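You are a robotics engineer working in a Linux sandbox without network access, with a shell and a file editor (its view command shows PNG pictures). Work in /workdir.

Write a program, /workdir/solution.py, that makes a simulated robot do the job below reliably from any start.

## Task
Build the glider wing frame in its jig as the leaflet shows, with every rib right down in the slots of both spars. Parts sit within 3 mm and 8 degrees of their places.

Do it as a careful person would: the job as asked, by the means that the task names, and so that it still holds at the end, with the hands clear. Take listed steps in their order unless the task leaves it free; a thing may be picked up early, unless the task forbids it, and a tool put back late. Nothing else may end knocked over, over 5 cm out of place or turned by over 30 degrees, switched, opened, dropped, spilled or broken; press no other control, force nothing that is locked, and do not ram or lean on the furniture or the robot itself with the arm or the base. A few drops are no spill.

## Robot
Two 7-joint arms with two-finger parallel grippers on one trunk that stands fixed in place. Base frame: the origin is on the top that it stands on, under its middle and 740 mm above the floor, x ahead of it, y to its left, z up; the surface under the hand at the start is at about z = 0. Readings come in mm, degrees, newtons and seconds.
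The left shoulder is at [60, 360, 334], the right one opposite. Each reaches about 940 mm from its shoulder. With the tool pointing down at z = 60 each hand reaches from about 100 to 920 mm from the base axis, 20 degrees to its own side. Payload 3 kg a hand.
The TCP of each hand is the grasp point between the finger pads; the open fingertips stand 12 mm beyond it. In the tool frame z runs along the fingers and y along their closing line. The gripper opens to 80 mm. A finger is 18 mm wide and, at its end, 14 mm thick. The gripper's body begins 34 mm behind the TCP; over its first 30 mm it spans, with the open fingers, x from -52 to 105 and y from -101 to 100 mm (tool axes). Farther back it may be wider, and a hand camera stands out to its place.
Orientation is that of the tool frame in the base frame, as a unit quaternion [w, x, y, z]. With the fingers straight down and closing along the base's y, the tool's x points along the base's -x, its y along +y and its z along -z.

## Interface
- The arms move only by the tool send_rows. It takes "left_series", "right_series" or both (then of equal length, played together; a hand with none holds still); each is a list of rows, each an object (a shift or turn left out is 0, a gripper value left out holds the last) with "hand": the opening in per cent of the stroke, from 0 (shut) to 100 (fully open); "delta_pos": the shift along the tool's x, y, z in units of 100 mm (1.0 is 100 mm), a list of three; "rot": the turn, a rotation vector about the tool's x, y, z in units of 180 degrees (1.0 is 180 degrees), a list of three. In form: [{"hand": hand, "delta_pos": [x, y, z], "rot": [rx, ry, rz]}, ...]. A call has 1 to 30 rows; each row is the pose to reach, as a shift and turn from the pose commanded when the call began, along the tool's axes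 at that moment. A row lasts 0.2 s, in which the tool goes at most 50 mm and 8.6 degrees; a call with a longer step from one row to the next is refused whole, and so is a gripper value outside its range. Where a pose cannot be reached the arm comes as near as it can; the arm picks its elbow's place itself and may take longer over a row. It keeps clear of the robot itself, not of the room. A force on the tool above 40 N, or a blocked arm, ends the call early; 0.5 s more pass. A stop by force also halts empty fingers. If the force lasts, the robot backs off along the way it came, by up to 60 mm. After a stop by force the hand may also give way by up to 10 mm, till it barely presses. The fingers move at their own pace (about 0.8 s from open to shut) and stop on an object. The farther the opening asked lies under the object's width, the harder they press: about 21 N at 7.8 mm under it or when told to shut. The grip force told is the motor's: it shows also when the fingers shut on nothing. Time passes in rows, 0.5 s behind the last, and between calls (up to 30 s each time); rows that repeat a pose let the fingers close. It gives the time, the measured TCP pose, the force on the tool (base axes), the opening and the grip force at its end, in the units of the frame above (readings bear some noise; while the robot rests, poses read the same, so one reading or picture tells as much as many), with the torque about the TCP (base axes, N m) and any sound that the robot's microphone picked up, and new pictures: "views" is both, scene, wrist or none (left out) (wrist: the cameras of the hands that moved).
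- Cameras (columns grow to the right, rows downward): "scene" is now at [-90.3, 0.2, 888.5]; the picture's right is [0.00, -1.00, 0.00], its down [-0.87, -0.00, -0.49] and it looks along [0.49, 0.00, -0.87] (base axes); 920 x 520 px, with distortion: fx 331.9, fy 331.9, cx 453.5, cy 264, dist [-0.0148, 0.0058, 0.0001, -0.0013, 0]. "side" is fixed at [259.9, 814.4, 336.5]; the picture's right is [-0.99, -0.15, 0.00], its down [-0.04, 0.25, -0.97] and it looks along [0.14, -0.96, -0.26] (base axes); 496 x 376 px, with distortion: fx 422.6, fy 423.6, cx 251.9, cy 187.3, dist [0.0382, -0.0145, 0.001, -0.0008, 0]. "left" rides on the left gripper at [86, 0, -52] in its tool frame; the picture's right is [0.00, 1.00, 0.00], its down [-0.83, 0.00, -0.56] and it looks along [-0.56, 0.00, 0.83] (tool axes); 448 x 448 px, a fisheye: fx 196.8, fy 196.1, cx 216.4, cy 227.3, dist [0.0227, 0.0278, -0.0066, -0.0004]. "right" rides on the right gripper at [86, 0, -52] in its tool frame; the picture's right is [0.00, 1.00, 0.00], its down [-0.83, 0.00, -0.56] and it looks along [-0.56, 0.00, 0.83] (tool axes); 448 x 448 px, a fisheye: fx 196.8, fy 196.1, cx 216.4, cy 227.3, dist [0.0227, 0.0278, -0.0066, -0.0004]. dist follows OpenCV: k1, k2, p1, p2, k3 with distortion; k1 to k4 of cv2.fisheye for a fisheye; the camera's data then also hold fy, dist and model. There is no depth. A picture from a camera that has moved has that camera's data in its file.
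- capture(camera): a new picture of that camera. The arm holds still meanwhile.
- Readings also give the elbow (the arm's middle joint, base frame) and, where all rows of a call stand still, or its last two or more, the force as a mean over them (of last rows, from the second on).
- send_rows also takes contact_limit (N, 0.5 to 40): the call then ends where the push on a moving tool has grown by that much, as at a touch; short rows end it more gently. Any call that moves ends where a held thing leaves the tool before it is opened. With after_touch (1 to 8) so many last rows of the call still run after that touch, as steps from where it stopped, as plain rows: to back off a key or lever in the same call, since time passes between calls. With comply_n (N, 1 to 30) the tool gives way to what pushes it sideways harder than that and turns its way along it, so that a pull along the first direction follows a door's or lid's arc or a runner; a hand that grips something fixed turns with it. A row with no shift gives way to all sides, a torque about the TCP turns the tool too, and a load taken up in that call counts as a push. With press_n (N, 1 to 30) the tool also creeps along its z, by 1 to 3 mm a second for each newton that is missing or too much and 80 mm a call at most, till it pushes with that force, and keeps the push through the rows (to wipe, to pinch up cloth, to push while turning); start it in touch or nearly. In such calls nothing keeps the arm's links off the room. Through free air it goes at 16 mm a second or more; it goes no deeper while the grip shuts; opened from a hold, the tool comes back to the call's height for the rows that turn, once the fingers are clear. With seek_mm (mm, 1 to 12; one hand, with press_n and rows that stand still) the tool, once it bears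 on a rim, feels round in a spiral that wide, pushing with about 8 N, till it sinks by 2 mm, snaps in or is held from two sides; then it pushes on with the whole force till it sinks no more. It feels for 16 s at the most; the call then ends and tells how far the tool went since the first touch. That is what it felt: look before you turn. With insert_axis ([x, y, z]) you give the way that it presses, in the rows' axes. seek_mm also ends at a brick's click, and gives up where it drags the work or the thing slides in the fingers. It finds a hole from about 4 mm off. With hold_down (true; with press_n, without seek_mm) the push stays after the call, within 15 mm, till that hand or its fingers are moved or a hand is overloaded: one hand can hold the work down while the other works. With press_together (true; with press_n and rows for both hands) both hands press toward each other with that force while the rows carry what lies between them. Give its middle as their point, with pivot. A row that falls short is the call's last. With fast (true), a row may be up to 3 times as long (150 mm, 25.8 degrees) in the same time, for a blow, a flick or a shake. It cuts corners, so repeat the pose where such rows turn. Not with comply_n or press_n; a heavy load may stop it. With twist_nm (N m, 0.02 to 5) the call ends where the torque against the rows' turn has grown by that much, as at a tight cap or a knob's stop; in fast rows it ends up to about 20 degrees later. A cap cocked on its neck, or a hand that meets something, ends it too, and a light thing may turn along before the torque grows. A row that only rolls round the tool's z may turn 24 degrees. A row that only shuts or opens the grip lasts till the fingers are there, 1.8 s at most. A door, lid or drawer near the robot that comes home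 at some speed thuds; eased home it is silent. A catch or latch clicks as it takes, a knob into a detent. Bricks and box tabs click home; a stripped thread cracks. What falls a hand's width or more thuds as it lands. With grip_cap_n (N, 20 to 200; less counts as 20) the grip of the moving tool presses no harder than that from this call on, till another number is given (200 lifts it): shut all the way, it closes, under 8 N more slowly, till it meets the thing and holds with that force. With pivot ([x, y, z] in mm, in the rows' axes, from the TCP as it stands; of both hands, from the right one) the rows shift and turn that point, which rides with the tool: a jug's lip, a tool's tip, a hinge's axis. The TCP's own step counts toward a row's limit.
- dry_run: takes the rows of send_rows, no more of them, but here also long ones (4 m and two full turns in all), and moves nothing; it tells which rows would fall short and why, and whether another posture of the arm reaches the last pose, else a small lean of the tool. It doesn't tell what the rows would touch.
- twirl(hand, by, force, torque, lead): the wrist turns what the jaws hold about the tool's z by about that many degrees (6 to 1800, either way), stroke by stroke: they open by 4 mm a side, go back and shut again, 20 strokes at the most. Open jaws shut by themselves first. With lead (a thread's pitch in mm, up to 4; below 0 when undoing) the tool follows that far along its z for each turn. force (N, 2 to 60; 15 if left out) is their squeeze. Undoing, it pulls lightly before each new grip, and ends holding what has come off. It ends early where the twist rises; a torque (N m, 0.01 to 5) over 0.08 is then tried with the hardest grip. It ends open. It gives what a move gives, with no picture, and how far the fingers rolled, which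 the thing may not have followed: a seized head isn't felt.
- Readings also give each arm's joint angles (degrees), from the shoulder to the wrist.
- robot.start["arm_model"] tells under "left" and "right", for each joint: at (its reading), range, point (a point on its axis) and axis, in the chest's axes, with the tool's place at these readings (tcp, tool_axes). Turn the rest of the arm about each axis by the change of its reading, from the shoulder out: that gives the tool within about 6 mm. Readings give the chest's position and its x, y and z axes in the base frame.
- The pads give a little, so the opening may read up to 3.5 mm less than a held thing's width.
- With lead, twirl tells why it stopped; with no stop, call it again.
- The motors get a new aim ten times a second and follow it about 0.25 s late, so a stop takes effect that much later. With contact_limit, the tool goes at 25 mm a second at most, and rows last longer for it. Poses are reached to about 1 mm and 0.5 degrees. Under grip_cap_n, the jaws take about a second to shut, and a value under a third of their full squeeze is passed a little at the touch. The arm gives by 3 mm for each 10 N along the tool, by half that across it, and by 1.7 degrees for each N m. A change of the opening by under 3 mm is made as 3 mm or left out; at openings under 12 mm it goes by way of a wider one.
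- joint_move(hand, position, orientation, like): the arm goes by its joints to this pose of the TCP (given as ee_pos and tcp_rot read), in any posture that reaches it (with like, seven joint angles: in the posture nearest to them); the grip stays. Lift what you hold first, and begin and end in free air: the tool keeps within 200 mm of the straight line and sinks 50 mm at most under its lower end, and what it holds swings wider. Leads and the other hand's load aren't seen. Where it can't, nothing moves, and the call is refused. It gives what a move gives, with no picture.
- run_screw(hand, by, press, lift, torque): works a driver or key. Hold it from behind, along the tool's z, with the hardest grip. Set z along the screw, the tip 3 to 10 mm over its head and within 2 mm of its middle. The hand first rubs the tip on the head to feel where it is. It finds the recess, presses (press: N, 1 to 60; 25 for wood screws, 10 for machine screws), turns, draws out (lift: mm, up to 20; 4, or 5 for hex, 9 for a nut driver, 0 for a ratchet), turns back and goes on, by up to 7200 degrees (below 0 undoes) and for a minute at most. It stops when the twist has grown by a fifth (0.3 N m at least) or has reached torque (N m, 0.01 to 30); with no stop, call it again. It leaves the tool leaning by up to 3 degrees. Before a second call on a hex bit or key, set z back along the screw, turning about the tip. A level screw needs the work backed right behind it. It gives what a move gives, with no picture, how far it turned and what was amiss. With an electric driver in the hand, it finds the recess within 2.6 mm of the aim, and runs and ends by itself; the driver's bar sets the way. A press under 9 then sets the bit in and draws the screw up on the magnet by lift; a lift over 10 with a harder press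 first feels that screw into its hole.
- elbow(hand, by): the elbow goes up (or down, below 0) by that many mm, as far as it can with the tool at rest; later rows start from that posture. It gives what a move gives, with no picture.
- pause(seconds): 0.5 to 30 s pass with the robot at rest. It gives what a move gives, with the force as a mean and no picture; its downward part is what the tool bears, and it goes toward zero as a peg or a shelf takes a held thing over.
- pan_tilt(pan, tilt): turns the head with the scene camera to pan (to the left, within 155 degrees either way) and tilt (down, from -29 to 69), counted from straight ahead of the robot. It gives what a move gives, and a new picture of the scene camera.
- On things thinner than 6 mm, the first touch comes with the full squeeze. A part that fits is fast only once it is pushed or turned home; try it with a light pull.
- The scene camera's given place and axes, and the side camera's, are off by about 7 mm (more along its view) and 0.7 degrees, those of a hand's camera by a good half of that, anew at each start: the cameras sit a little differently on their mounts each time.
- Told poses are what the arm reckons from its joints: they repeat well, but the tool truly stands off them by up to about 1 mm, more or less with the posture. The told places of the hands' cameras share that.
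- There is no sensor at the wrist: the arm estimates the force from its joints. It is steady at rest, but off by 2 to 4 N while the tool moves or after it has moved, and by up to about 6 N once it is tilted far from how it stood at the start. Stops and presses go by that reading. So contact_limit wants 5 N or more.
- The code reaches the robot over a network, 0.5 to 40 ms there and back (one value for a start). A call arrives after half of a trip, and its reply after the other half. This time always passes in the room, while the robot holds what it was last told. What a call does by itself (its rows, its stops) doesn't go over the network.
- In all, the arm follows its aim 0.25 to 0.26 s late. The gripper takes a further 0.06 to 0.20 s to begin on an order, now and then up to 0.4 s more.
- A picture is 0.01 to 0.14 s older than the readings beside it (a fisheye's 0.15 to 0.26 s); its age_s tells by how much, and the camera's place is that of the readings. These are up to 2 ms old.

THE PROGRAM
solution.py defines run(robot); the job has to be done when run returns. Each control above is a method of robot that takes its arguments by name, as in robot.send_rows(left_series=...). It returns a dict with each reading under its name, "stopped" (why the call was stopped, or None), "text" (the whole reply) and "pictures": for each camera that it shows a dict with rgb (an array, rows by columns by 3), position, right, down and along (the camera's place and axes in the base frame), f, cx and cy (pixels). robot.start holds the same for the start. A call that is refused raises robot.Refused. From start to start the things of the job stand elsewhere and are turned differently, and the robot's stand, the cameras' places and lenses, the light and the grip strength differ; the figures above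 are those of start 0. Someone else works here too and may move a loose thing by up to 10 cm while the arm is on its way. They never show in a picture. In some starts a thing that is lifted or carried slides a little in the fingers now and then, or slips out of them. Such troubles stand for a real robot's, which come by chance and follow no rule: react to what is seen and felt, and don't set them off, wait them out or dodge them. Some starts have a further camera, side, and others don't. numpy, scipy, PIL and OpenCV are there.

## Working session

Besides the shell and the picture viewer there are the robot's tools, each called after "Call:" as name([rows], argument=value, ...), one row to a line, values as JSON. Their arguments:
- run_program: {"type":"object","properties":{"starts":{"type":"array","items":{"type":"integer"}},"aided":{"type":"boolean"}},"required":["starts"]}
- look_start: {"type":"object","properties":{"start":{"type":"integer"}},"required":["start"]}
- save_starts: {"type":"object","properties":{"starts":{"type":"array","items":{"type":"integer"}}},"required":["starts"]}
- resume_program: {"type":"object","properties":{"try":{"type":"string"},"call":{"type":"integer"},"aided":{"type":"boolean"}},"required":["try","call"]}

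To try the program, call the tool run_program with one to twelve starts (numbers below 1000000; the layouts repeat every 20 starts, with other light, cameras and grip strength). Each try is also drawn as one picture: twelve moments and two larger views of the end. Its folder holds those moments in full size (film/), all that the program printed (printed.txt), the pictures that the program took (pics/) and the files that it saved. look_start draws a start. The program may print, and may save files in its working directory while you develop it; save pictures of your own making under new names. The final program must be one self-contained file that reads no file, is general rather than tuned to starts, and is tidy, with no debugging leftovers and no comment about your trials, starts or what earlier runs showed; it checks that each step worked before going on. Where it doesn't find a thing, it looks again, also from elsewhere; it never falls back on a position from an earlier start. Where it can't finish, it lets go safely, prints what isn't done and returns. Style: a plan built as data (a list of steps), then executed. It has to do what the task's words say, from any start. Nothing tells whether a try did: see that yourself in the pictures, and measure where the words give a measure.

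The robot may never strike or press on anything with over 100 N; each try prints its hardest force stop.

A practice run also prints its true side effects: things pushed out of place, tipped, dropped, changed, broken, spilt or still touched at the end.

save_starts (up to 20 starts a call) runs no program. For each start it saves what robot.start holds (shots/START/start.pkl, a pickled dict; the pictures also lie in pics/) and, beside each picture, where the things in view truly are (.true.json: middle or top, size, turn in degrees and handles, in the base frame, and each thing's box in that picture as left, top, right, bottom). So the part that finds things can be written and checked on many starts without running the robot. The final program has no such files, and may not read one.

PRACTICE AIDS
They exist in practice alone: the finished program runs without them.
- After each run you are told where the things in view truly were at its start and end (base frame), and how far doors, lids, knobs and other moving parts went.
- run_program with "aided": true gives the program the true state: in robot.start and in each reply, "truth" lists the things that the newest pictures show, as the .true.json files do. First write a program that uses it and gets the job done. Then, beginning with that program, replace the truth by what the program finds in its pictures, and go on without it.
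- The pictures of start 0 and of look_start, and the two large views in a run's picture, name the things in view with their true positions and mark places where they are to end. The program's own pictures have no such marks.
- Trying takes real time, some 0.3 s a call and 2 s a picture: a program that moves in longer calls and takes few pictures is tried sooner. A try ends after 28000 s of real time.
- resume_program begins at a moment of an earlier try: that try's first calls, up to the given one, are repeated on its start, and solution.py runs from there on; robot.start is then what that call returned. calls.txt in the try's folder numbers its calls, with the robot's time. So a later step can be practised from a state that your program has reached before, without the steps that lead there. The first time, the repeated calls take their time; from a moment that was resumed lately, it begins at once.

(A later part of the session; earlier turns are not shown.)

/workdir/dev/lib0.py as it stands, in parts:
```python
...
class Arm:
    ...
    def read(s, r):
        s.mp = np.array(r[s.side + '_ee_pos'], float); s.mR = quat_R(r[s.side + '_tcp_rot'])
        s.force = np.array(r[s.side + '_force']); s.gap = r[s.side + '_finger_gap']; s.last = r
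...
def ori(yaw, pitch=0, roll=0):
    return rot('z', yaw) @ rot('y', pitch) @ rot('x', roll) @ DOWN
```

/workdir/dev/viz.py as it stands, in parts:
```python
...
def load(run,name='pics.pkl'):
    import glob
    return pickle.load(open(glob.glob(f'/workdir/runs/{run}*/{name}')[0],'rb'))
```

```bash
cd /workdir; cat dev/core.py; cat dev/vz.py; cat dev/viz.py; cat dev/cal0.py
```

```text
import cv2
import numpy as np
from scipy.spatial.transform import Rotation

X, Y, Z = np.eye(3)


def turn(axis, degrees):
    return Rotation.from_rotvec(np.radians(degrees) * np.asarray(axis, float)).as_matrix()


def unit(v):
    return v / (np.linalg.norm(v, axis=-1, keepdims=True) + 1e-12)


class Pose:
    """A rigid motion: first the turn R, then the shift p."""

    def __init__(self, p=(0, 0, 0), R=np.eye(3)):
        self.p, self.R = np.array(p, float), np.array(R, float)

    def __call__(self, points):
        return np.asarray(points, float) @ self.R.T + self.p

    def __mul__(self, other):
        return Pose(self(other.p), self.R @ other.R)

    def inv(self):
        return Pose(-self.R.T @ self.p, self.R.T)

    def shifted(self, by):
        return Pose(self.p + by, self.R)

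    def nudged(self, step):
        """Moved along and about its own axes: three shifts (mm), three turns (degrees)."""
        return self * Pose(step[:3], Rotation.from_rotvec(np.radians(step[3:6])).as_matrix())

    def to(self, other):
        """The step for nudged() that leads to the other pose."""
        d = self.inv() * other
        return np.r_[d.p, np.degrees(Rotation.from_matrix(d.R).as_rotvec())]

    @property
    def yaw(self):
        return float(np.degrees(np.arctan2(self.R[1, 0], self.R[0, 0])))


class View:
    """A picture with its lens and the camera's pose (axes: right, down, along)."""

    def __init__(self, picture, pose=None):
        self.pose = pose or Pose(picture['position'], np.c_[picture['right'], picture['down'], picture['along']])
        self.focal = np.array([picture['f'], picture.get('fy', picture['f'])])
        self.centre = np.array([picture['cx'], picture['cy']])
        self.dist = np.asarray(picture['dist'], float)
        self.fisheye = picture.get('model') == 'fisheye'
        self.rgb = np.asarray(picture['rgb'], np.float32)
        self.smooth = cv2.GaussianBlur(self.rgb, (0, 0), 0.7)
        self.hand = None

    def project(self, points):
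        x, y, z = np.moveaxis(self.pose.inv()(points), -1, 0)
        k = self.dist
        if self.fisheye:
            r = np.hypot(x, y) + 1e-9
            t = np.minimum(np.arctan2(r, z), 1.6)
            s = t * (1 + t**2 * (k[0] + t**2 * (k[1] + t**2 * (k[2] + t**2 * k[3])))) / r
            u, v = x * s, y * s
        else:
            z = np.maximum(z, 1.0)
            x, y = x / z, y / z
            r2 = x * x + y * y
            s = 1 + r2 * (k[0] + r2 * (k[1] + r2 * k[4]))
            u = x * s + 2 * k[2] * x * y + k[3] * (r2 + 2 * x * x)
            v = y * s + k[2] * (r2 + 2 * y * y) + 2 * k[3] * x * y
        return np.stack([u, v], -1) * self.focal + self.centre

    def inside(self, pixels):
        h, w = self.rgb.shape[:2]
        ok = (pixels > 3).all(-1) & (pixels < (w - 4, h - 4)).all(-1)
        return ok & (np.linalg.norm(pixels - self.centre, axis=-1) < 1.1 * self.focal[0]) if self.fisheye else ok

    def read(self, pixels, image=None):
        """The image's values at these pixels, in the pixels' shape."""
        image = self.smooth if image is None else image
        flat = pixels.reshape(-1, 2).astype(np.float32)
        grid = np.resize(flat, (len(flat) // 1024 + 1, 1024, 2))
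        values = cv2.remap(image, grid, None, cv2.INTER_LINEAR, borderMode=cv2.BORDER_REPLICATE)
        return values.reshape(grid.shape[0] * 1024, -1)[:len(flat)].reshape(pixels.shape[:-1] + image.shape[2:])


class Prism:
    """An outline in the x-z plane (counter-clockwise), drawn out along y from y0 to y1."""

    def __init__(self, outline, y0, y1):
        self.outline, self.y0, self.y1 = np.array(outline, float), y0, y1
        self.low = self.outline.min(0) - 1
        self.mask = np.zeros((np.ceil((self.outline.max(0) + 1 - self.low) * 4).astype(int))[::-1], np.uint8)
        cv2.fillPoly(self.mask, [np.round((self.outline - self.low) * 64).astype(np.int32)], 1, shift=4)
        self.mask = cv2.erode(self.mask, np.ones((3, 3), np.uint8))

    def blocks(self, start, end):
        """Which of the sight lines from the points start to the point end pass through it."""
        low = np.array([self.low[0] + 1, self.y0 + 0.2, self.low[1] + 1])
        high = np.array([self.outline[:, 0].max(), self.y1 - 0.2, self.outline[:, 1].max()])
        way = end - start
        way = np.where(np.abs(way) < 1e-6, 1e-6, way)
        a, b = (low - start) / way, (high - start) / way
        enter, leave = np.minimum(a, b).max(1).clip(0), np.maximum(a, b).min(1).clip(None, 1)
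        hit = enter < leave
        if hit.any():
            t = enter[hit, None] + (leave - enter)[hit, None] * np.linspace(0, 1, 24)
            cell = np.round(((start[hit, None] + way[hit, None] * t[..., None])[..., ::2] - self.low) * 4).astype(int)
            hit[hit] = self.mask[cell[..., 1], cell[..., 0]].any(1)
        return hit

    def edges(self, spacing):
        """Points on the edges, each with the edge's direction and the normals of its two faces."""
        corners = np.insert(self.outline, 1, 0, axis=1)
        sides = np.roll(corners, -1, 0) - corners
        normals = np.cross(Y, unit(sides))
        rows = []
        for corner, side, normal, before in zip(corners, sides, normals, np.roll(normals, 1, 0)):
            n = int(round(np.linalg.norm(side) / spacing))
            for t in (np.arange(n) + 0.5) / max(n, 1):
                rows += [(corner + t * side + y * Y, unit(side), normal, s * Y) for y, s in ((self.y0, -1), (self.y1, 1))]
            n = max(3, int(round((self.y1 - self.y0) / spacing)))
            rows += [(corner + y * Y, Y, normal, before) for y in np.linspace(self.y0, self.y1, n + 2)[1:-1]]
        return np.array(rows)


def box(x0, x1, y0, y1, z0, z1):
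    return Prism([(x0, z0), (x1, z0), (x1, z1), (x0, z1)], y0, y1)


class Shape:
    def __init__(self, *prisms, spacing=2.5):
        self.prisms = prisms
        self.points, self.along, self.face_a, self.face_b = np.concatenate([p.edges(spacing) for p in prisms]).transpose(1, 0, 2)


def hidden(points, eye, bodies):
    """Which points are hidden from the eye by the bodies, a list of (shape, pose)."""
    out = np.zeros(len(points), bool)
    for shape, pose in bodies:
        back = pose.inv()
        for prism in shape.prisms:
            out |= prism.blocks(back(points), back(eye))
    return out


def seen_edges(shape, pose, view, others):
    """Indices of the edge points that the view shows, and which of them lie on the silhouette."""
    sight = unit(pose.inv()(view.pose.p) - shape.points)
    a, b = (sight * shape.face_a).sum(1), (sight * shape.face_b).sum(1)
    rim = (a > 0) != (b > 0)
    crease = (np.minimum(a, b) > 0.2) & ((shape.face_a * shape.face_b).sum(1) < 0.6)
    across = np.abs((sight * shape.along).sum(1)) < 0.97
    index = np.flatnonzero((rim | crease) & across & view.inside(view.project(pose(shape.points))))
    covers = [(shape, pose)] + list(others) + ([view.hand] if view.hand else [])
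    index = index[~hidden(pose(shape.points[index] + 0.4 * sight[index]), view.pose.p, covers)]
    return index, rim[index]


def image_normals(view, points, along):
    pixels = view.project(points)
    tangent = unit(view.project(points + 0.2 * along) - pixels)
    return pixels, np.stack([-tangent[..., 1], tangent[..., 0]], -1)


def find_edges(view, pixels, normals, reach):
    """Offset (px) and strength of the best colour edge along each normal."""
    steps = np.arange(-reach - 1.0, reach + 1.01, 0.5)
    line = view.read(pixels[:, None] + normals[:, None] * steps[:, None])
    slope = np.linalg.norm(line[:, 2:] - line[:, :-2], axis=2)
    mid = slope[:, 1:-1]
    peak = (mid >= slope[:, :-2]) & (mid >= slope[:, 2:])
    best = (peak * np.sqrt(mid) * np.exp(-0.5 * (steps[2:-2] / reach) ** 2)).argmax(1)
    rows = np.arange(len(pixels))
    left, top, right = (slope[rows, best + i] for i in range(3))
    offset = steps[2 + best] + 0.25 * ((left - right) / (left - 2 * top + right - 1e-6)).clip(-1, 1)
    return offset, top * peak[rows, best]


def refine(shape, pose, views, others, freedom, reaches=(3, 2, 2, 1.5, 1.5)):
    """Fits the shape's edges to the views. freedom: how far each of the six steps may be off.

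    Returns the pose and the share of the silhouette that lies on edges of the pictures.
    """
    first, freedom = pose, np.maximum(np.asarray(freedom, float), 1e-3)
    share = 0.0
    for reach in reaches:
        slopes, offsets, strengths, rims = [], [], [], []
        for view in views:
            index, rim = seen_edges(shape, pose, view, others)
            points = shape.points[index]
            pixels, normals = image_normals(view, pose(points), shape.along[index] @ pose.R.T)
            offset, strength = find_edges(view, pixels, normals, reach)
            slopes.append(np.stack([((view.project(pose.nudged(0.01 * e)(points)) - pixels) * normals).sum(1) / 0.01 for e in np.eye(6)], 1))
            offsets.append(offset), strengths.append(strength), rims.append(rim)
        slope, offset, strength, rim = map(np.concatenate, (slopes, offsets, strengths, rims))
        if rim.sum() < 12:
            return pose, 0.0
        step, drift = np.zeros(6), first.to(pose)
        for _ in range(4):
            miss = offset - slope @ step
            weight = ((strength - 2) / 8).clip(0, 1) / (1 + (miss / (0.25 * reach)) ** 2) ** 2
            step = np.linalg.solve((slope.T * weight) @ slope + np.diag(freedom**-2), (slope.T * weight) @ offset - drift / freedom**2)
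        pose = pose.nudged(step)
        share = float(((np.abs(miss) < 0.8) & (strength > 3))[rim].mean())
    return pose, share


def slot(at, width, mouth, floor, lead=1.2):
    """Outline of a slot with a chamfered mouth, as met when going round the part."""
    s = np.sign(floor - mouth)
    return [(at - s * (width / 2 + lead), mouth), (at - s * width / 2, mouth + 2 * s), (at - s * width / 2, floor),
            (at + s * width / 2, floor), (at + s * width / 2, mouth + 2 * s), (at + s * (width / 2 + lead), mouth)]


STATIONS = (-150, -90, -30, 30, 90, 150)
SPAR_PITCH, TUBE_AT, TUBE_SEAT = 62.0, 22.0, 19.0


def spar_shape(height):
    slots = [p for at in STATIONS[::-1] for p in slot(at, 6.4, height, height / 2)]
    return Shape(Prism([(-170, 0), (170, 0), (170, height)] + slots + [(-170, height)], -2.5, 2.5))


def rib_shape(chord, height, upper=None, lower=None):
    """Origin: on the flat underside, at the main spar's notch."""
    s = np.array([0, .004, .012, .025, .05, .08, .12, .17, .23, .3, .37, .45, .55, .65, .75, .85, .93, 1])
    t = (0.2969 * s**0.5 - 0.126 * s - 0.3516 * s**2 + 0.2843 * s**3 - 0.1015 * s**4) / 0.1
    x = (s - 0.3) * chord
    top = np.where(s < 0.3, 0.3 + 0.7 * np.sqrt(np.abs(1 - (1 - s / 0.3) ** 2)), 0.03 + 0.97 * t) * height
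    under = [(a, 0.3 * height * (1 - np.sqrt(1 - (1 - b / 0.17) ** 2))) for a, b in zip(x, s) if 0 < b < 0.18]
    notch = slot(TUBE_AT, 8.6, float(np.interp(TUBE_AT, x, top)), TUBE_SEAT, 0.8)
    back = [(a, b) for a, b in zip(x, top) if a > TUBE_AT + 7][::-1]
    front = [(a, b) for a, b in zip(x, top) if a < TUBE_AT - 7][::-1]
    return Shape(Prism(under + slot(0, 5.4, 0, 10) + slot(SPAR_PITCH, 5.4, 0, 7) + [(x[-1], 0)] + back + notch + front, -3, 3))


def hand_shape(gap):
    """Palm and fingers in the tool frame, a little generous."""
    fingers = [box(-11, 11, *sorted((s * (gap / 2 - 0.3), s * (gap / 2 + 17))), -10, 13.5) for s in (-1, 1)]
    roots = [box(-12, 12, *sorted((s * (gap / 2 + 1), s * (gap / 2 + 28))), -36, -9) for s in (-1, 1)]
    return Shape(box(-30, 26, -104, 104, -110, -31), *fingers, *roots, spacing=100)
import pickle, sys, time
from viz import load, save, up
import cal0
from core import *
np.set_printoptions(suppress=True,linewidth=170,precision=2)
he={s:pickle.load(open(f'/workdir/dev/he0{s}.pkl','rb')) for s in('left','right')}
def V(c,side,gap):
    c2=cal0.adj(c,he[side]); c2['position']=c2['position']-dict(left=[.13,1.1,.72],right=[-1.95,.8,-.2])[side]
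    v=View(c2); v.hand=(hand_shape(gap),Pose(c['tcp'],c['R'])); return v
def draw(v,items,k=3,gain=1.3,crop=None):
    im=np.clip(cv2.resize(v.rgb,None,fx=k,fy=k,interpolation=cv2.INTER_CUBIC)*gain,0,255).astype(np.uint8)
    for i,(sh,po) in enumerate(items):
        idx,rim=seen_edges(sh,po,v,items[:i]+items[i+1:])
        for (u,w),r in zip((v.project(po(sh.points[idx]))+.5)*k-.5,rim): cv2.circle(im,(int(u*16),int(w*16)),16,(255,0,255) if r else (0,255,255),-1,cv2.LINE_AA,4)
    if crop: im=im[crop[0]*k:crop[1]*k,crop[2]*k:crop[3]*k]
    return im[::-1,::-1] if v.fisheye else im
MS,RS=spar_shape(20),spar_shape(14); RIB={'o':rib_shape(200,31),'w':rib_shape(180,29),'b':rib_shape(160,27)}
if __name__=='__main__':
    p7=load('007'); p6=load('006')
    v=V(p7['rib30'],'left',6)
    items=[(MS,Pose((255,-55,9),turn(Z,90))),(RS,Pose((317,-55,9),turn(Z,90))),(RIB['o'],Pose((254.5,-25,34)))]
    for i in range(3):
        t=time.time(); po,sh=refine(*items[i],[v],items[:i]+items[i+1:],[2,2,2,2,2,2] if i==2 else [2,2,0,0,0,1]); print(items[i][1].to(po),sh,time.time()-t); items[i]=(items[i][0],po)
    v2=V(p6['ribside'],'left',80); it2=[(RIB['w'],Pose((335,200,8))),(RIB['o'],Pose((335,245,8)))]
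    save([[draw(v,items,3,1.1,(30,380,0,448))],[draw(v2,it2,4,1.1,(190,330,50,380))]])
import sys; sys.path.insert(0,'/workdir/dev')
from lib0 import *
from PIL import Image
def top(cam,x0,x1,y0,y1,z,s=4,grid=10,gain=1.0):
    """x up, y left"""
    im=ortho(cam,(x1,y1,z),(0,-1,0),(-1,0,0),y1-y0,x1-x0,s)
    im=np.clip(im*gain,0,255).astype(np.uint8)
    for x in range(int(np.ceil(x0/grid))*grid,int(x1)+1,grid):
        v=int(round((x1-x)*s)); cv2.line(im,(0,v),(8,v),(255,255,0),1); cv2.putText(im,str(x),(10,v+4),0,0.35,(255,255,0),1)
    for y in range(int(np.ceil(y0/grid))*grid,int(y1)+1,grid):
        u=int(round((y1-y)*s)); cv2.line(im,(u,0),(u,8),(255,255,0),1); cv2.putText(im,str(y),(u-14,20),0,0.35,(255,255,0),1)
    return im
def plane(cam,axis,val,a0,a1,z0,z1,s=5,grid=10,gain=1.0):
    """vertical plane; axis 0: x=val, horizontal y (left=+); axis 1: y=val, horizontal x"""
    if axis==0: im=ortho(cam,(val,a1,z1),(0,-1,0),(0,0,-1),a1-a0,z1-z0,s); U=lambda a:(a1-a)*s
    else: im=ortho(cam,(a0,val,z1),(1,0,0),(0,0,-1),a1-a0,z1-z0,s); U=lambda a:(a-a0)*s
    im=np.clip(im*gain,0,255).astype(np.uint8)
    for z in range(int(np.ceil(z0/5))*5,int(z1)+1,5):
        v=int(round((z1-z)*s)); cv2.line(im,(0,v),(8,v),(255,255,0),1); cv2.putText(im,str(z),(10,v+4),0,0.35,(255,255,0),1)
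    for a in range(int(np.ceil(a0/grid))*grid,int(a1)+1,grid):
        u=int(round(U(a))); cv2.line(im,(u,0),(u,8),(255,255,0),1); cv2.putText(im,str(a),(u-14,20),0,0.35,(255,255,0),1)
    return im
def up(cam,k=2,gain=1.0,flip=True):
    im=cam['rgb'][::-1,::-1] if flip else cam['rgb']
    return np.clip(cv2.resize(im,None,fx=k,fy=k,interpolation=cv2.INTER_CUBIC)*gain,0,255).astype(np.uint8)
def grid(rows):
    rs=[]
    for r in rows:
        h=max(i.shape[0] for i in r); rs.append(np.hstack([np.pad(i,((0,h-i.shape[0]),(0,2),(0,0))) for i in r]))
    w=max(r.shape[1] for r in rs)
    return np.vstack([np.pad(r,((0,2),(0,w-r.shape[1]),(0,0))) for r in rs])
def save(rows,name='z.png'): Image.fromarray(grid(rows)).save('/workdir/'+name)
def load(run,name='pics.pkl'):
    import glob
    return pickle.load(open(glob.glob(f'/workdir/runs/{run}*/{name}')[0],'rb'))
from viz import *
from scipy.optimize import least_squares
from scipy.ndimage import gaussian_filter1d
def adj(cam,he):
    c=dict(cam); A=np.array([cam['right'],cam['down'],cam['along']]).T
    c['position']=np.asarray(cam['position'])+A@he[:3]
    A=A@Rot.from_rotvec(np.radians(he[3:6])).as_matrix()
    c['right'],c['down'],c['along']=A.T
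    return c
def samp(cam,P):
    m=project(cam,P).astype(np.float32)
    return cv2.remap(cam['rgb'].astype(np.float32),m[...,0],m[...,1],cv2.INTER_LINEAR),m
def ridge(cam,P,N,reach):
    s=0.25; o=np.arange(-reach-5,reach+5.01,s)
    Q=P[:,None]+N[:,None]*o[None,:,None]
    T=np.cross(N,[0,0,1.])
    I=np.mean([samp(cam,Q+T[:,None]*t)[0] for t in(-1.5,0,1.5)],0)
    I=gaussian_filter1d(I,2.5,axis=1); k=int(4/s)
    a=I[:,k:-k]-I[:,:-2*k]; b=I[:,k:-k]-I[:,2*k:]
    r=np.sqrt(np.maximum((a*b).sum(-1),0))
    j=np.clip(r.argmax(1),1,r.shape[1]-2); i=np.arange(len(P))
    d=(r[i,j-1]-r[i,j+1])/(2*(r[i,j-1]-2*r[i,j]+r[i,j+1])-1e-9)
    off=o[k+j]+np.clip(d,-1,1)*s
    uv=project(cam,P+N*off[:,None])
    ok=(r[i,j]>12)&(np.hypot(uv[:,0]-cam['cx'],uv[:,1]-cam['cy'])<215)&(uv[:,1]<345)&~((uv[:,1]>280)&((uv[:,0]<150)|(uv[:,0]>280)))
    return uv,ok
def lines(g):
    P=[];N=[];K=[]
    for k,(y,c) in enumerate(zip(g[1:7],(160,180,200,200,180,160))):
        for x in np.arange(-.3*c+5,.7*c-4,5):
            if min(abs(x),abs(x-62))>6: P.append((x,y,0));N.append((0,1,0));K.append(k+1)
    for k,x in ((-1,0),(0,g[0])):
        for y in np.arange(-165,166,5):
            if abs((y+360)%60-30)>6 and abs(abs(y)-120)>16 and abs(y)<160: P.append((x,y,0));N.append((1,0,0));K.append(k)
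    return np.array(P,float),np.array(N,float),np.array(K)
def calib(cams,he,J,g,free_g=True):
    for reach in(8,3,2):
        P,N,K=lines(g); Rj=rot('z',J[3]); obs=[]
        for c in cams:
            uv,ok=ridge(adj(c,he),P@Rj.T+J[:3],N@Rj.T,reach); obs.append((uv[ok],N[ok],K[ok]))
        def res(x,split=False):
            he,J,gg=x[:6],x[6:10],x[10:]; Rj=rot('z',J[3]); out=[]
            for c,(uv,N,K) in zip(cams,obs):
                c=adj(c,he); W=hit(c,uv,2,J[2]); Q=(W-J[:3])@Rj
                e=(Q*N).sum(1)-np.where(K<0,0,gg[K])
                out.append(e*np.linalg.norm(project(c,W+N@Rj.T*.5)-uv,axis=1)*2)
            if split: return out
            return np.concatenate(out+[[(gg[1:].sum())*10],(gg-g)*(0 if free_g else 100)])
        x=least_squares(res,np.r_[he,J,g],loss='cauchy',f_scale=reach/6).x
        he,J,g=x[:6],x[6:10],x[10:]
    print('he',he.round(2),'J',J.round(2),'g',g.round(2),[(len(e),np.median(abs(e)).round(2)) for e in res(x,True)])
    return he,J,g
if __name__=='__main__':
    p=load('005'); p4=load('004')
    g=np.array([62,-150,-90,-30,30,90,150.])
    cams=[p[f'calL{i}'] for i in range(5)]+[p[n] for n in('clampA','clampB','clampC')]+[p4[n] for n in('jigL','jigM','jigR')]
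    he,J,g2=calib(cams,np.zeros(6),np.array([258,-55,12,0.]),g)
    he,J,g=calib(cams,he,J,g,False)
    pickle.dump(he,open('/workdir/dev/he0L.pkl','wb'))
    for c in cams: print((c['R'].T@(c['position']-c['tcp'])).round(2), np.degrees(Rot.from_matrix(c['R'].T@np.array([c['right'],c['down'],c['along']]).T).as_rotvec()).round(2))
```

```bash
cd /workdir; cat solution.py | sed -n '95,250p'; ls runs/013_start0 runs/013_start0/film; cat runs/007_start0/calls.txt | head -80; cat shots/0/pics/*scene.true.json | head -60
```

```text
        r['pictures'][s.side]['errs'] = (e0, s.mp - s.p)
        c = r['pictures'][s.side]; c['tcp'] = s.mp.copy(); c['R'] = s.mR.copy()
        return c
    def cam_to(s, c, R, **kw):
        return s.move(np.array(c, float) - R @ np.array([86., 0, -52]), R, **kw)

def ori(yaw, pitch=0, roll=0):
    return rot('z', yaw) @ rot('y', pitch) @ rot('x', roll) @ DOWN

def run(robot):
    L, Rr = Arm(robot, 'left'), Arm(robot, 'right'); Y = -55
    def mv(A, *a, **k): return A.move(*a, verbose=False, **k)
    def show(A, tag, p):
        T = robot.capture(camera='scene')['truth']
        t = min([t for t in T if t['name'] == 'wing rib'], key=lambda t: np.linalg.norm(np.array(t['centre']) - p))
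        print(tag, t['centre'], t['tilt'], t['foot_top_z'], [(t['centre'][2], t['tilt']) for t in T if 'spar' in t['name']])
    def path(A, pts, **kw):
        r = robot.send_rows(**{A.side + '_series': [dict(delta_pos=list(A.R.T @ (np.array(o, float) - A.p) / 100)) for o in pts]}, **kw)
        A.read(r); A.p = A.mp.copy() if r['stopped'] else np.array(pts[-1], float); return r
    first = True
    for A, y, Yt, rad, n, pitch, dx, dy in ((L, 300, 30, .9, 4, 1.25, 0, 0), (Rr, -345, -30, .9, 4, 1.25, 0, 0), (L, 255, 90, 1.3, 4, 1.25, .5, -.5), (Rr, -255, -90, 1.3, 4, 2.5, .5, .5), (L, 345, 150, .9, 6, 1.25, 0, -.5), (Rr, -300, -150, .9, 4, 2.5, -.5, 0)):
        g = np.array([368, Y + y, 31.])
        if not first:
            mv(A, g + [0, 0, 70], hand=20); mv(A, g + [0, 0, 22]); mv(A, g, step=11, hold=1)
            mv(A, hand=0, hold=3); mv(A, g + [0, 0, 50], step=15)
            mv(A, [288, Y + Yt, 81], step=30)
        p = np.array([295 if first else 288, Y + Yt, 32.]); q = p + [dx, dy, 0]
        first = False
        mv(A, q + [0, 0, 28]); mv(A, q + [0, 0, 23]); print('---', rad, n, pitch, dx, dy, (A.mp - p).round(1))
        out = []
        for h0, h1 in ((19, 14), (14, 9), (9, 4), (4, -1)):
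            m = int(round(5 / pitch * n)); k = np.arange(1, m + 1)
            pts = q + np.c_[rad * np.cos(2 * np.pi * k / n), rad * np.sin(2 * np.pi * k / n), h0 + (h1 - h0) * k / m]
            r = path(A, list(pts) + [q + [0, 0, h1]], contact_limit=20)
            out.append('%.1f/%.0f%s' % (A.mp[2] - p[2], A.force[2], '!' if r['stopped'] else ''))
        show(A, ' '.join(out), p)
        mv(A, hand=13, hold=2); mv(A, p + [0, 0, 70], hand=20); show(A, 'free', p)
        mv(A, [375, Y + np.sign(y) * 300, 120])
runs/013_start0:
calls.txt
film
film.png
pics
printed.txt
solution.py

runs/013_start0/film:
00_64s.png
01_82s.png
02_90s.png
03_112s.png
04_118s.png
05_141s.png
06_148s.png
07_170s.png
08_184s.png
09_208s.png
10_224s.png
11_241s.png
1 2.7 s send_rows
2 4.6 s send_rows
3 7.5 s send_rows
4 8.6 s send_rows
5 9.7 s send_rows
6 10.6 s send_rows
7 11.6 s send_rows
8 12.9 s send_rows
9 14.0 s pause
10 14.0 s capture
11 15.5 s send_rows
12 16.6 s pause
13 16.6 s capture
14 16.6 s capture
15 17.8 s send_rows
16 18.7 s send_rows
17 18.7 s capture
18 20.4 s send_rows
19 21.5 s send_rows
20 22.6 s pause
21 22.6 s capture
22 22.6 s capture
23 24.2 s send_rows
24 24.2 s capture
25 25.5 s send_rows
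26 26.4 s send_rows
27 26.4 s capture
28 27.9 s send_rows
29 29.2 s send_rows
30 30.2 s send_rows
31 31.1 s send_rows
32 32.6 s send_rows
33 33.7 s pause
34 33.7 s capture
35 35.4 s send_rows
36 36.5 s pause
37 36.5 s capture
38 36.5 s capture
39 37.7 s send_rows
40 38.7 s send_rows
41 38.7 s capture
42 41.1 s send_rows
43 42.2 s send_rows
44 43.3 s pause
45 43.3 s capture
46 43.3 s capture
47 44.8 s send_rows
48 44.8 s capture
49 46.1 s send_rows
50 47.1 s send_rows
51 47.1 s capture
52 50.0 s send_rows
53 51.1 s send_rows
54 52.4 s send_rows
55 53.3 s send_rows
56 54.2 s send_rows
57 55.4 s send_rows
58 56.9 s send_rows
59 58.2 s send_rows
60 58.2 s capture
61 60.7 s send_rows
62 61.8 s send_rows
63 62.7 s send_rows
64 63.6 s send_rows
65 64.8 s pause
66 64.8 s capture
67 64.8 s capture
68 66.5 s send_rows
69 66.5 s capture
70 67.8 s send_rows
71 68.8 s send_rows
72 68.8 s capture
73 71.0 s send_rows
74 73.5 s send_rows
75 74.8 s send_rows
76 75.8 s send_rows
77 76.7 s send_rows
78 77.8 s send_rows
79 79.3 s send_rows
80 80.6 s send_rows
{"time_s": 0.0, "things": [{"name": "main spar", "centre": [521.0, -55.0, 20.0], "size": [340.0, 5.0, 20.0], "yaw": -90.0, "tilt": 0, "foot_top_z": [10.0, 30.0], "box": [414, 230, 521, 235]}, {"name": "rear spar", "centre": [485.0, -55.0, 17.0], "size": [340.0, 5.0, 14.0], "yaw": -90.0, "tilt": 0, "foot_top_z": [10.0, 24.0], "box": [414, 241, 522, 245]}, {"name": "wing rib", "centre": [367.0, 290.0, 22.0], "size": [6.0, 160.0, 27.0], "yaw": -90.0, "tilt": 0, "foot_top_z": [8.0, 35.0], "box": [347, 254, 358, 301]}, {"name": "wing rib", "centre": [375.0, 245.0, 24.0], "size": [6.0, 200.0, 31.0], "yaw": -90.0, "tilt": 0, "foot_top_z": [8.0, 39.0], "box": [363, 247, 374, 305]}, {"name": "wing rib", "centre": [371.0, 200.0, 23.0], "size": [6.0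, 180.0, 29.0], "yaw": -90.0, "tilt": 0, "foot_top_z": [8.0, 37.0], "box": [378, 251, 388, 304]}, {"name": "wing rib", "centre": [371.0, -310.0, 23.0], "size": [6.0, 180.0, 29.0], "yaw": -90.0, "tilt": 0, "foot_top_z": [8.0, 37.0], "box": [547, 250, 560, 303]}, {"name": "wing rib", "centre": [367.0, -355.0, 22.0], "size": [6.0, 160.0, 27.0], "yaw": -90.0, "tilt": 0, "foot_top_z": [8.0, 35.0], "box": [562, 254, 575, 301]}, {"name": "wing rib", "centre": [375.0, -400.0, 24.0], "size": [6.0, 200.0, 31.0], "yaw": -90.0, "tilt": 0, "foot_top_z": [8.0, 39.0], "box": [575, 247, 591, 304]}, {"name": "carbon tube", "centre": [449.0, -55.0, 14.0], "size": [340.0, 8.0, 8.0], "yaw": -90.0, "tilt": 0, "foot_top_z": [10.0, 18.0], "box": [413, 252, 523, 255]}, {"name": "servo saddle", "centre": [614.0, -390.0, 20.0], "size": [52.0, 40.0, 40.0], "yaw": -166.0, "tilt": 0, "foot_top_z": [0.0, 40.0], "box": [556, 203, 574, 220]}, {"name": "leaflet", "centre": [649.0, -71.0, 133.0], "size": [420.0, 193.0, 265.0], "yaw": -90.0, "tilt": 0, "foot_top_z": [0.0, 265.0], "box": [402, 130, 549, 228]}, {"name": "balsa carton", "centre": [500.0, 420.0, 30.0], "size": [400.0, 110.0, 60.0], "yaw": 0.0, "tilt": 0, "foot_top_z": [0.0, 60.0], "box": [278, 183, 346, 299]}, {"name": "film carton", "centre": [500.0, -530.0, 30.0], "size": [400.0, 110.0, 60.0], "yaw": 180.0, "tilt": 0, "foot_top_z": [0.0, 60.0], "box": [584, 183, 647, 299]}]}
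```

View /workdir/start0/pics/000_scene.png

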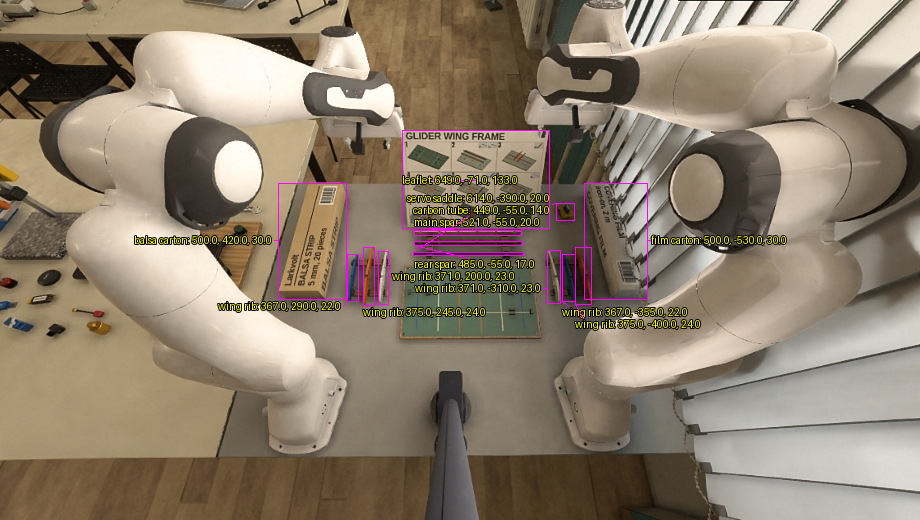

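```bash
cd /workdir; python3 - <<'E'
import json,glob
for s in range(20):
    T=json.load(open(glob.glob(f'shots/{s}/pics/*scene.true.json')[0]))['things']
    Y=[t for t in T if t['name']=='main spar'][0]['centre'][1]
    print(s,Y,[(t['centre'][0],t['centre'][1]-Y,t['size'][1],t['yaw']) for t in T if t['name']=='wing rib'], [(t['centre'],t['yaw']) for t in T if 'spar' in t['name'] or 'tube' in t['name']])
E
cat dev/lib0.py > solution.py; cat >> solution.py <<'E'

def run(robot):
    L = Arm(robot, 'left')
    np.set_printoptions(suppress=True, precision=2, linewidth=150)
    R0 = ori(0)
    def go(p, n=1, hold=0, **kw):
        p = np.array(p, float); d = L.R.T @ (p - L.p)
        rows = [dict(delta_pos=list(d * (i + 1) / n / 100)) for i in range(n)] + [dict(delta_pos=list(d / 100))] * hold
        r = robot.send_rows(left_series=rows, **kw); L.read(r); L.p = p
        print('cmd', p, 'err', L.mp - p, np.degrees(Rot.from_matrix(L.mR @ R0.T).as_rotvec()), 'F', L.force)
    print(L.p)
    b = L.p.copy() + [0, 0, 60]
    go(b, 3)
    for rep in range(2):
        print('steps of 3')
        for k in range(1, 8): go(b - [0, 0, 3 * k])
        go(b, 2)
    print('steps of 3 with lateral')
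    for k, (dx, dy) in enumerate([(0, 0), (0, 0), (.2, 0), (.4, 0), (.4, .2), (.4, .4), (0, .4), (0, 0)], 1): go(b + [dx, dy, -3 * k])
    go(b, 2)
    print('long'); go(b - [0, 0, 21], 7); go(b, 2); go(b - [0, 0, 21], 21); go(b, 2); go(b - [0, 0, 21], 7, hold=5)
    print('lateral')
    for d in [(1.5, 0), (0, 0), (-1.5, 0), (0, 0), (0, 1.5), (0, 0), (0, -1.5), (0, 0)]: go(b + [d[0], d[1], -21])
E
```

```text
0 -55.0 [(367.0, 345.0, 160.0, -90.0), (375.0, 300.0, 200.0, -90.0), (371.0, 255.0, 180.0, -90.0), (371.0, -255.0, 180.0, -90.0), (367.0, -300.0, 160.0, -90.0), (375.0, -345.0, 200.0, -90.0)] [([521.0, -55.0, 20.0], -90.0), ([485.0, -55.0, 17.0], -90.0), ([449.0, -55.0, 14.0], -90.0)]
1 -55.0 [(367.0, 345.0, 160.0, -90.0), (375.0, 300.0, 200.0, -90.0), (371.0, 255.0, 180.0, -90.0), (371.0, -255.0, 180.0, -90.0), (367.0, -300.0, 160.0, -90.0), (375.0, -345.0, 200.0, -90.0)] [([521.0, -55.0, 20.0], -90.0), ([485.0, -55.0, 17.0], -90.0), ([430.0, -68.0, 4.0], -90.0)]
2 -105.0 [(367.0, 345.0, 160.0, -90.0), (375.0, 300.0, 200.0, -90.0), (371.0, 255.0, 180.0, -90.0), (371.0, -255.0, 180.0, -90.0), (367.0, -300.0, 160.0, -90.0), (375.0, -345.0, 200.0, -90.0)] [([521.0, -105.0, 20.0], -90.0), ([485.0, -105.0, 17.0], -90.0), ([449.0, -105.0, 14.0], -90.0)]
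3 -55.0 [(367.0, 345.0, 160.0, -90.0), (375.0, 300.0, 200.0, -90.0), (371.0, 255.0, 180.0, -90.0), (371.0, -255.0, 180.0, -90.0), (367.0, -300.0, 160.0, -90.0), (375.0, -345.0, 200.0, -90.0)] [([521.0, -55.0, 20.0], -90.0), ([485.0, -55.0, 17.0], -90.0), ([449.0, -55.0, 14.0], -90.0)]
4 -55.0 [(367.0, 345.0, 160.0, -90.0), (375.0, 300.0, 200.0, -90.0), (371.0, 255.0, 180.0, -90.0), (371.0, -255.0, 180.0, -90.0), (367.0, -300.0, 160.0, -90.0), (375.0, -345.0, 200.0, -90.0)] [([521.0, -55.0, 20.0], -90.0), ([485.0, -55.0, 17.0], -90.0), ([449.0, -55.0, 14.0], -90.0)]
5 -55.0 [(367.0, 345.0, 160.0, -90.0), (375.0, 300.0, 200.0, -90.0), (371.0, 255.0, 180.0, -90.0), (371.0, -255.0, 180.0, -90.0), (367.0, -300.0, 160.0, -90.0), (375.0, -345.0, 200.0, -90.0)] [([521.0, -55.0, 20.0], -90.0), ([485.0, -55.0, 17.0], -90.0), ([449.0, -55.0, 14.0], -90.0)]
6 -55.0 [(367.0, 345.0, 160.0, -90.0), (375.0, 300.0, 200.0, -90.0), (371.0, 255.0, 180.0, -90.0), (371.0, -255.0, 180.0, -90.0), (367.0, -300.0, 160.0, -90.0), (375.0, -345.0, 200.0, -90.0)] [([521.0, -55.0, 20.0], -90.0), ([485.0, -55.0, 17.0], -90.0), ([449.0, -55.0, 14.0], -90.0)]
7 -55.0 [(367.0, 345.0, 160.0, -90.0), (375.0, 300.0, 200.0, -90.0), (371.0, 255.0, 180.0, -90.0), (371.0, -255.0, 180.0, -90.0), (367.0, -300.0, 160.0, -90.0), (375.0, -345.0, 200.0, -90.0)] [([521.0, -55.0, 20.0], -90.0), ([485.0, -55.0, 17.0], -90.0), ([449.0, -55.0, 14.0], -90.0)]
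8 -105.0 [(367.0, 345.0, 160.0, -90.0), (375.0, 300.0, 200.0, -90.0), (371.0, 255.0, 180.0, -90.0), (371.0, -255.0, 180.0, -90.0), (367.0, -300.0, 160.0, -90.0), (375.0, -345.0, 200.0, -90.0)] [([521.0, -105.0, 20.0], -90.0), ([485.0, -105.0, 17.0], -90.0), ([449.0, -105.0, 14.0], -90.0)]
9 -55.0 [(367.0, 345.0, 160.0, -90.0), (375.0, 300.0, 200.0, -90.0), (371.0, 255.0, 180.0, -90.0), (371.0, -255.0, 180.0, -90.0), (367.0, -300.0, 160.0, -90.0), (375.0, -345.0, 200.0, -90.0)] [([521.0, -55.0, 20.0], -90.0), ([485.0, -55.0, 17.0], -90.0), ([449.0, -55.0, 14.0], -90.0)]
10 -55.0 [(367.0, 345.0, 160.0, -90.0), (375.0, 300.0, 200.0, -90.0), (371.0, 255.0, 180.0, -90.0), (371.0, -255.0, 180.0, -90.0), (367.0, -300.0, 160.0, -90.0), (375.0, -345.0, 200.0, -90.0)] [([521.0, -55.0, 20.0], -90.0), ([485.0, -55.0, 17.0], -90.0), ([449.0, -55.0, 14.0], -90.0)]
11 -55.0 [(367.0, 345.0, 160.0, -90.0), (375.0, 300.0, 200.0, -90.0), (371.0, 255.0, 180.0, -90.0), (371.0, -255.0, 180.0, -90.0), (367.0, -300.0, 160.0, -90.0), (375.0, -345.0, 200.0, -90.0)] [([521.0, -55.0, 20.0], -90.0), ([485.0, -55.0, 17.0], -90.0), ([441.0, -55.0, 14.0], -94.0)]
12 -55.0 [(367.0, 345.0, 160.0, -90.0), (375.0, 300.0, 200.0, -90.0), (371.0, 255.0, 180.0, -90.0), (371.0, -255.0, 180.0, -90.0), (367.0, -300.0, 160.0, -90.0), (375.0, -345.0, 200.0, -90.0)] [([521.0, -55.0, 20.0], -90.0), ([485.0, -55.0, 17.0], -90.0), ([432.0, -42.0, 10.0], -91.0)]
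13 -55.0 [(367.0, 345.0, 160.0, -90.0), (375.0, 300.0, 200.0, -90.0), (371.0, 255.0, 180.0, -90.0), (371.0, -255.0, 180.0, -90.0), (367.0, -300.0, 160.0, -90.0), (375.0, -345.0, 200.0, -90.0)] [([521.0, -55.0, 20.0], -90.0), ([485.0, -55.0, 17.0], -90.0), ([449.0, -55.0, 14.0], -90.0)]
14 -105.0 [(367.0, 345.0, 160.0, -90.0), (375.0, 300.0, 200.0, -90.0), (371.0, 255.0, 180.0, -90.0), (371.0, -255.0, 180.0, -90.0), (367.0, -300.0, 160.0, -90.0), (375.0, -345.0, 200.0, -90.0)] [([521.0, -105.0, 20.0], -90.0), ([485.0, -105.0, 17.0], -90.0), ([449.0, -105.0, 14.0], -90.0)]
15 -55.0 [(367.0, 345.0, 160.0, -90.0), (375.0, 300.0, 200.0, -90.0), (371.0, 255.0, 180.0, -90.0), (371.0, -255.0, 180.0, -90.0), (367.0, -300.0, 160.0, -90.0), (375.0, -345.0, 200.0, -90.0)] [([521.0, -55.0, 20.0], -90.0), ([485.0, -55.0, 17.0], -90.0), ([449.0, -55.0, 14.0], -90.0)]
16 -55.0 [(367.0, 345.0, 160.0, -90.0), (375.0, 300.0, 200.0, -90.0), (371.0, 255.0, 180.0, -90.0), (371.0, -255.0, 180.0, -90.0), (367.0, -300.0, 160.0, -90.0), (375.0, -345.0, 200.0, -90.0)] [([521.0, -55.0, 20.0], -90.0), ([485.0, -55.0, 17.0], -90.0), ([449.0, -55.0, 14.0], -90.0)]
17 -55.0 [(367.0, 345.0, 160.0, -90.0), (375.0, 300.0, 200.0, -90.0), (371.0, 255.0, 180.0, -90.0), (371.0, -255.0, 180.0, -90.0), (367.0, -300.0, 160.0, -90.0), (375.0, -345.0, 200.0, -90.0)] [([521.0, -55.0, 20.0], -90.0), ([485.0, -55.0, 17.0], -90.0), ([449.0, -55.0, 14.0], -90.0)]
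18 -55.0 [(367.0, 345.0, 160.0, -90.0), (375.0, 300.0, 200.0, -90.0), (371.0, 255.0, 180.0, -90.0), (371.0, -255.0, 180.0, -90.0), (367.0, -300.0, 160.0, -90.0), (375.0, -345.0, 200.0, -90.0)] [([521.0, -55.0, 20.0], -90.0), ([485.0, -55.0, 17.0], -90.0), ([449.0, -55.0, 14.0], -90.0)]
19 -55.0 [(367.0, 345.0, 160.0, -90.0), (375.0, 300.0, 200.0, -90.0), (371.0, 255.0, 180.0, -90.0), (371.0, -255.0, 180.0, -90.0), (367.0, -300.0, 160.0, -90.0), (375.0, -345.0, 200.0, -90.0)] [([521.0, -55.0, 20.0], -90.0), ([485.0, -55.0, 17.0], -90.0), ([449.0, -55.0, 14.0], -90.0)]
```

Call:
resume_program(try="runs/007_start0", call=65)

```text
start 0: the program ran to its end; ended at 101 s after 39 calls; force stops 0; side effects: wg rib orange0 is still touched; picture: runs/014_start0/film.png
truly, at the start (base frame, mm): main spar middle [521.0, -55.0, 20.0], turned -90.0 degrees; rear spar middle [485.0, -55.0, 17.0], turned -90.0 degrees; wing rib middle [367.0, 290.0, 22.0], turned -90.0 degrees; wing rib middle [375.0, 245.0, 24.0], turned -90.0 degrees; wing rib middle [371.0, 200.0, 23.0], turned -90.0 degrees; wing rib middle [371.0, -310.0, 23.0], turned -90.0 degrees; wing rib middle [367.0, -355.0, 22.0], turned -90.0 degrees; wing rib middle [375.0, -400.0, 24.0], turned -90.0 degrees; carbon tube middle [449.0, -55.0, 14.0], turned -90.0 degrees; servo saddle middle [614.0, -390.0, 20.0], turned -166.0 degrees; leaflet middle [649.0, -71.0, 133.0], turned -90.0 degrees; balsa carton middle [500.0, 420.0, 30.0], turned 0.0 degrees; film carton middle [500.0, -530.0, 30.0], turned 180.0 degrees
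truly, at the end (base frame, mm): main spar middle [255.0, -55.0, 19.0], turned -90.0 degrees; rear spar middle [317.0, -55.0, 16.0], turned -90.0 degrees; wing rib middle [367.0, 290.0, 22.0], turned -90.0 degrees; wing rib middle [295.0, -25.0, 88.0], turned -90.0 degrees; wing rib middle [371.0, 200.0, 23.0], turned -90.0 degrees; wing rib middle [371.0, -310.0, 23.0], turned -90.0 degrees; wing rib middle [367.0, -355.0, 22.0], turned -90.0 degrees; wing rib middle [375.0, -400.0, 24.0], turned -90.0 degrees; carbon tube middle [449.0, -55.0, 14.0], turned -90.0 degrees; servo saddle middle [614.0, -390.0, 20.0], turned -166.0 degrees; film carton middle [500.0, -530.0, 30.0], turned 180.0 degrees; leaflet middle [649.0, -71.0, 133.0], turned -90.0 degrees
 -0.11 -0.11] F [-0.7 -0.6  0.5]
cmd [294.1 -24.8 111.8] err [ 0.2  0.2 -0.4] [ 0.    0.   -0.11] F [-0.7 -0.3  1. ]
cmd [294.1 -24.8 108.8] err [ 0.4 -0.1 -0.5] [ 0.   -0.11 -0.11] F [-1.1 -0.1  1. ]
cmd [294.1 -24.8 105.8] err [ 0.5 -0.1 -0.5] [ 0.   -0.11 -0.11] F [-1.   0.   0.8]
cmd [294.1 -24.8 102.8] err [ 0.6 -0.3 -0.6] [ 0.   -0.11 -0.11] F [-1.   0.3  0.9]
cmd [294.1 -24.8  99.8] err [ 0.4 -0.3 -0.5] [ 0.   -0.11 -0.11] F [-1.1  0.   0.7]
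cmd [294.1 -24.8  96.8] err [ 0.7 -0.5 -0.6] [ 0.   -0.11 -0.11] F [-0.5 -0.4  1.2]
cmd [294.1 -24.8 117.8] err [ 0.5  0.2 -1. ] [ 0.   -0.11 -0.11] F [-0.9  0.3 -0.6]
steps of 3 with lateral
cmd [294.1 -24.8 114.8] err [ 0.6  0.  -0.2] [ 0.   -0.11 -0.11] F [-1.3  0.5  0.1]
cmd [294.1 -24.8 111.8] err [ 0.5  0.  -0.4] [ 0.    0.   -0.11] F [-1.2  0.6  0.4]
cmd [294.3 -24.8 108.8] err [ 0.2  0.2 -0.2] [ 0.   -0.11 -0.11] F [-1.2  0.6  0. ]
cmd [294.5 -24.8 105.8] err [ 0.   0.2 -0.5] [ 0.   -0.11 -0.11] F [-1.   1.   0.3]
cmd [294.5 -24.6 102.8] err [ 0.  -0.3 -0.5] [ 0.   -0.11 -0.11] F [-1.2  1.1  0.5]
cmd [294.5 -24.4  99.8] err [-0.2 -0.4 -0.6] [ 0.   -0.11 -0.11] F [-0.9  1.1  0.3]
cmd [294.1 -24.4  96.8] err [ 0.7  0.5 -0.7] [ 0.   -0.11 -0.11] F [-1.3  0.2 -0.1]
cmd [294.1 -24.8  93.8] err [ 0.3  0.1 -0.1] [ 0.   -0.11 -0.11] F [-1.3  0.8  0.1]
cmd [294.1 -24.8 117.8] err [ 0.3  0.5 -0.7] [ 0.   -0.11 -0.11] F [ 0.3 -0.5 -2.5]
long
cmd [294.1 -24.8  96.8] err [ 0.4 -0.2 -0.6] [ 0.   -0.11 -0.11] F [-0.7  0.1 -1. ]
cmd [294.1 -24.8 117.8] err [ 0.3  0.  -0.8] [ 0.    0.   -0.11] F [-1.   0.7 -1.7]
cmd [294.1 -24.8  96.8] err [ 0.4  0.3 -0.2] [ 0.   -0.11 -0.11] F [0.3 0.7 0.6]
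cmd [294.1 -24.8 117.8] err [0.2 0.6 0. ] [ 0.   -0.11 -0.11] F [-0.1  0.4 -1. ]
cmd [294.1 -24.8  96.8] err [ 0.6  0.2 -0.5] [ 0.   -0.11 -0.11] F [-0.7 -0.1 -0.3]
lateral
cmd [295.6 -24.8  96.8] err [ 0.3  0.  -0.5] [ 0.   -0.11 -0.11] F [-1.   0.  -0.9]
cmd [294.1 -24.8  96.8] err [ 0.5  0.2 -0.8] [ 0.   -0.11 -0.11] F [-0.6  0.3 -1.1]
cmd [292.6 -24.8  96.8] err [ 0.8 -0.1 -0.9] [ 0.   -0.11 -0.11] F [-0.1  0.7 -1.2]
cmd [294.1 -24.8  96.8] err [ 0.2  0.3 -0.9] [ 0.   -0.11 -0.11] F [-0.4  0.9 -1.3]
cmd [294.1 -23.3  96.8] err [ 0.  -0.2 -0.8] [ 0.   -0.11 -0.11] F [-0.3  0.4 -1.4]
cmd [294.1 -24.8  96.8] err [ 0.1 -0.2  0.2] [ 0.   -0.11 -0.11] F [-0.3  1.2 -1.8]
cmd [294.1 -26.3  96.8] err [ 0.3 -0.2 -1. ] [ 0.   -0.11 -0.11] F [-0.9  1.9 -1.2]
cmd [294.1 -24.8  96.8] err [ 0.2  0.3 -0.6] [ 0.   -0.11 -0.11] F [-0.5  1.2 -1.1]
```

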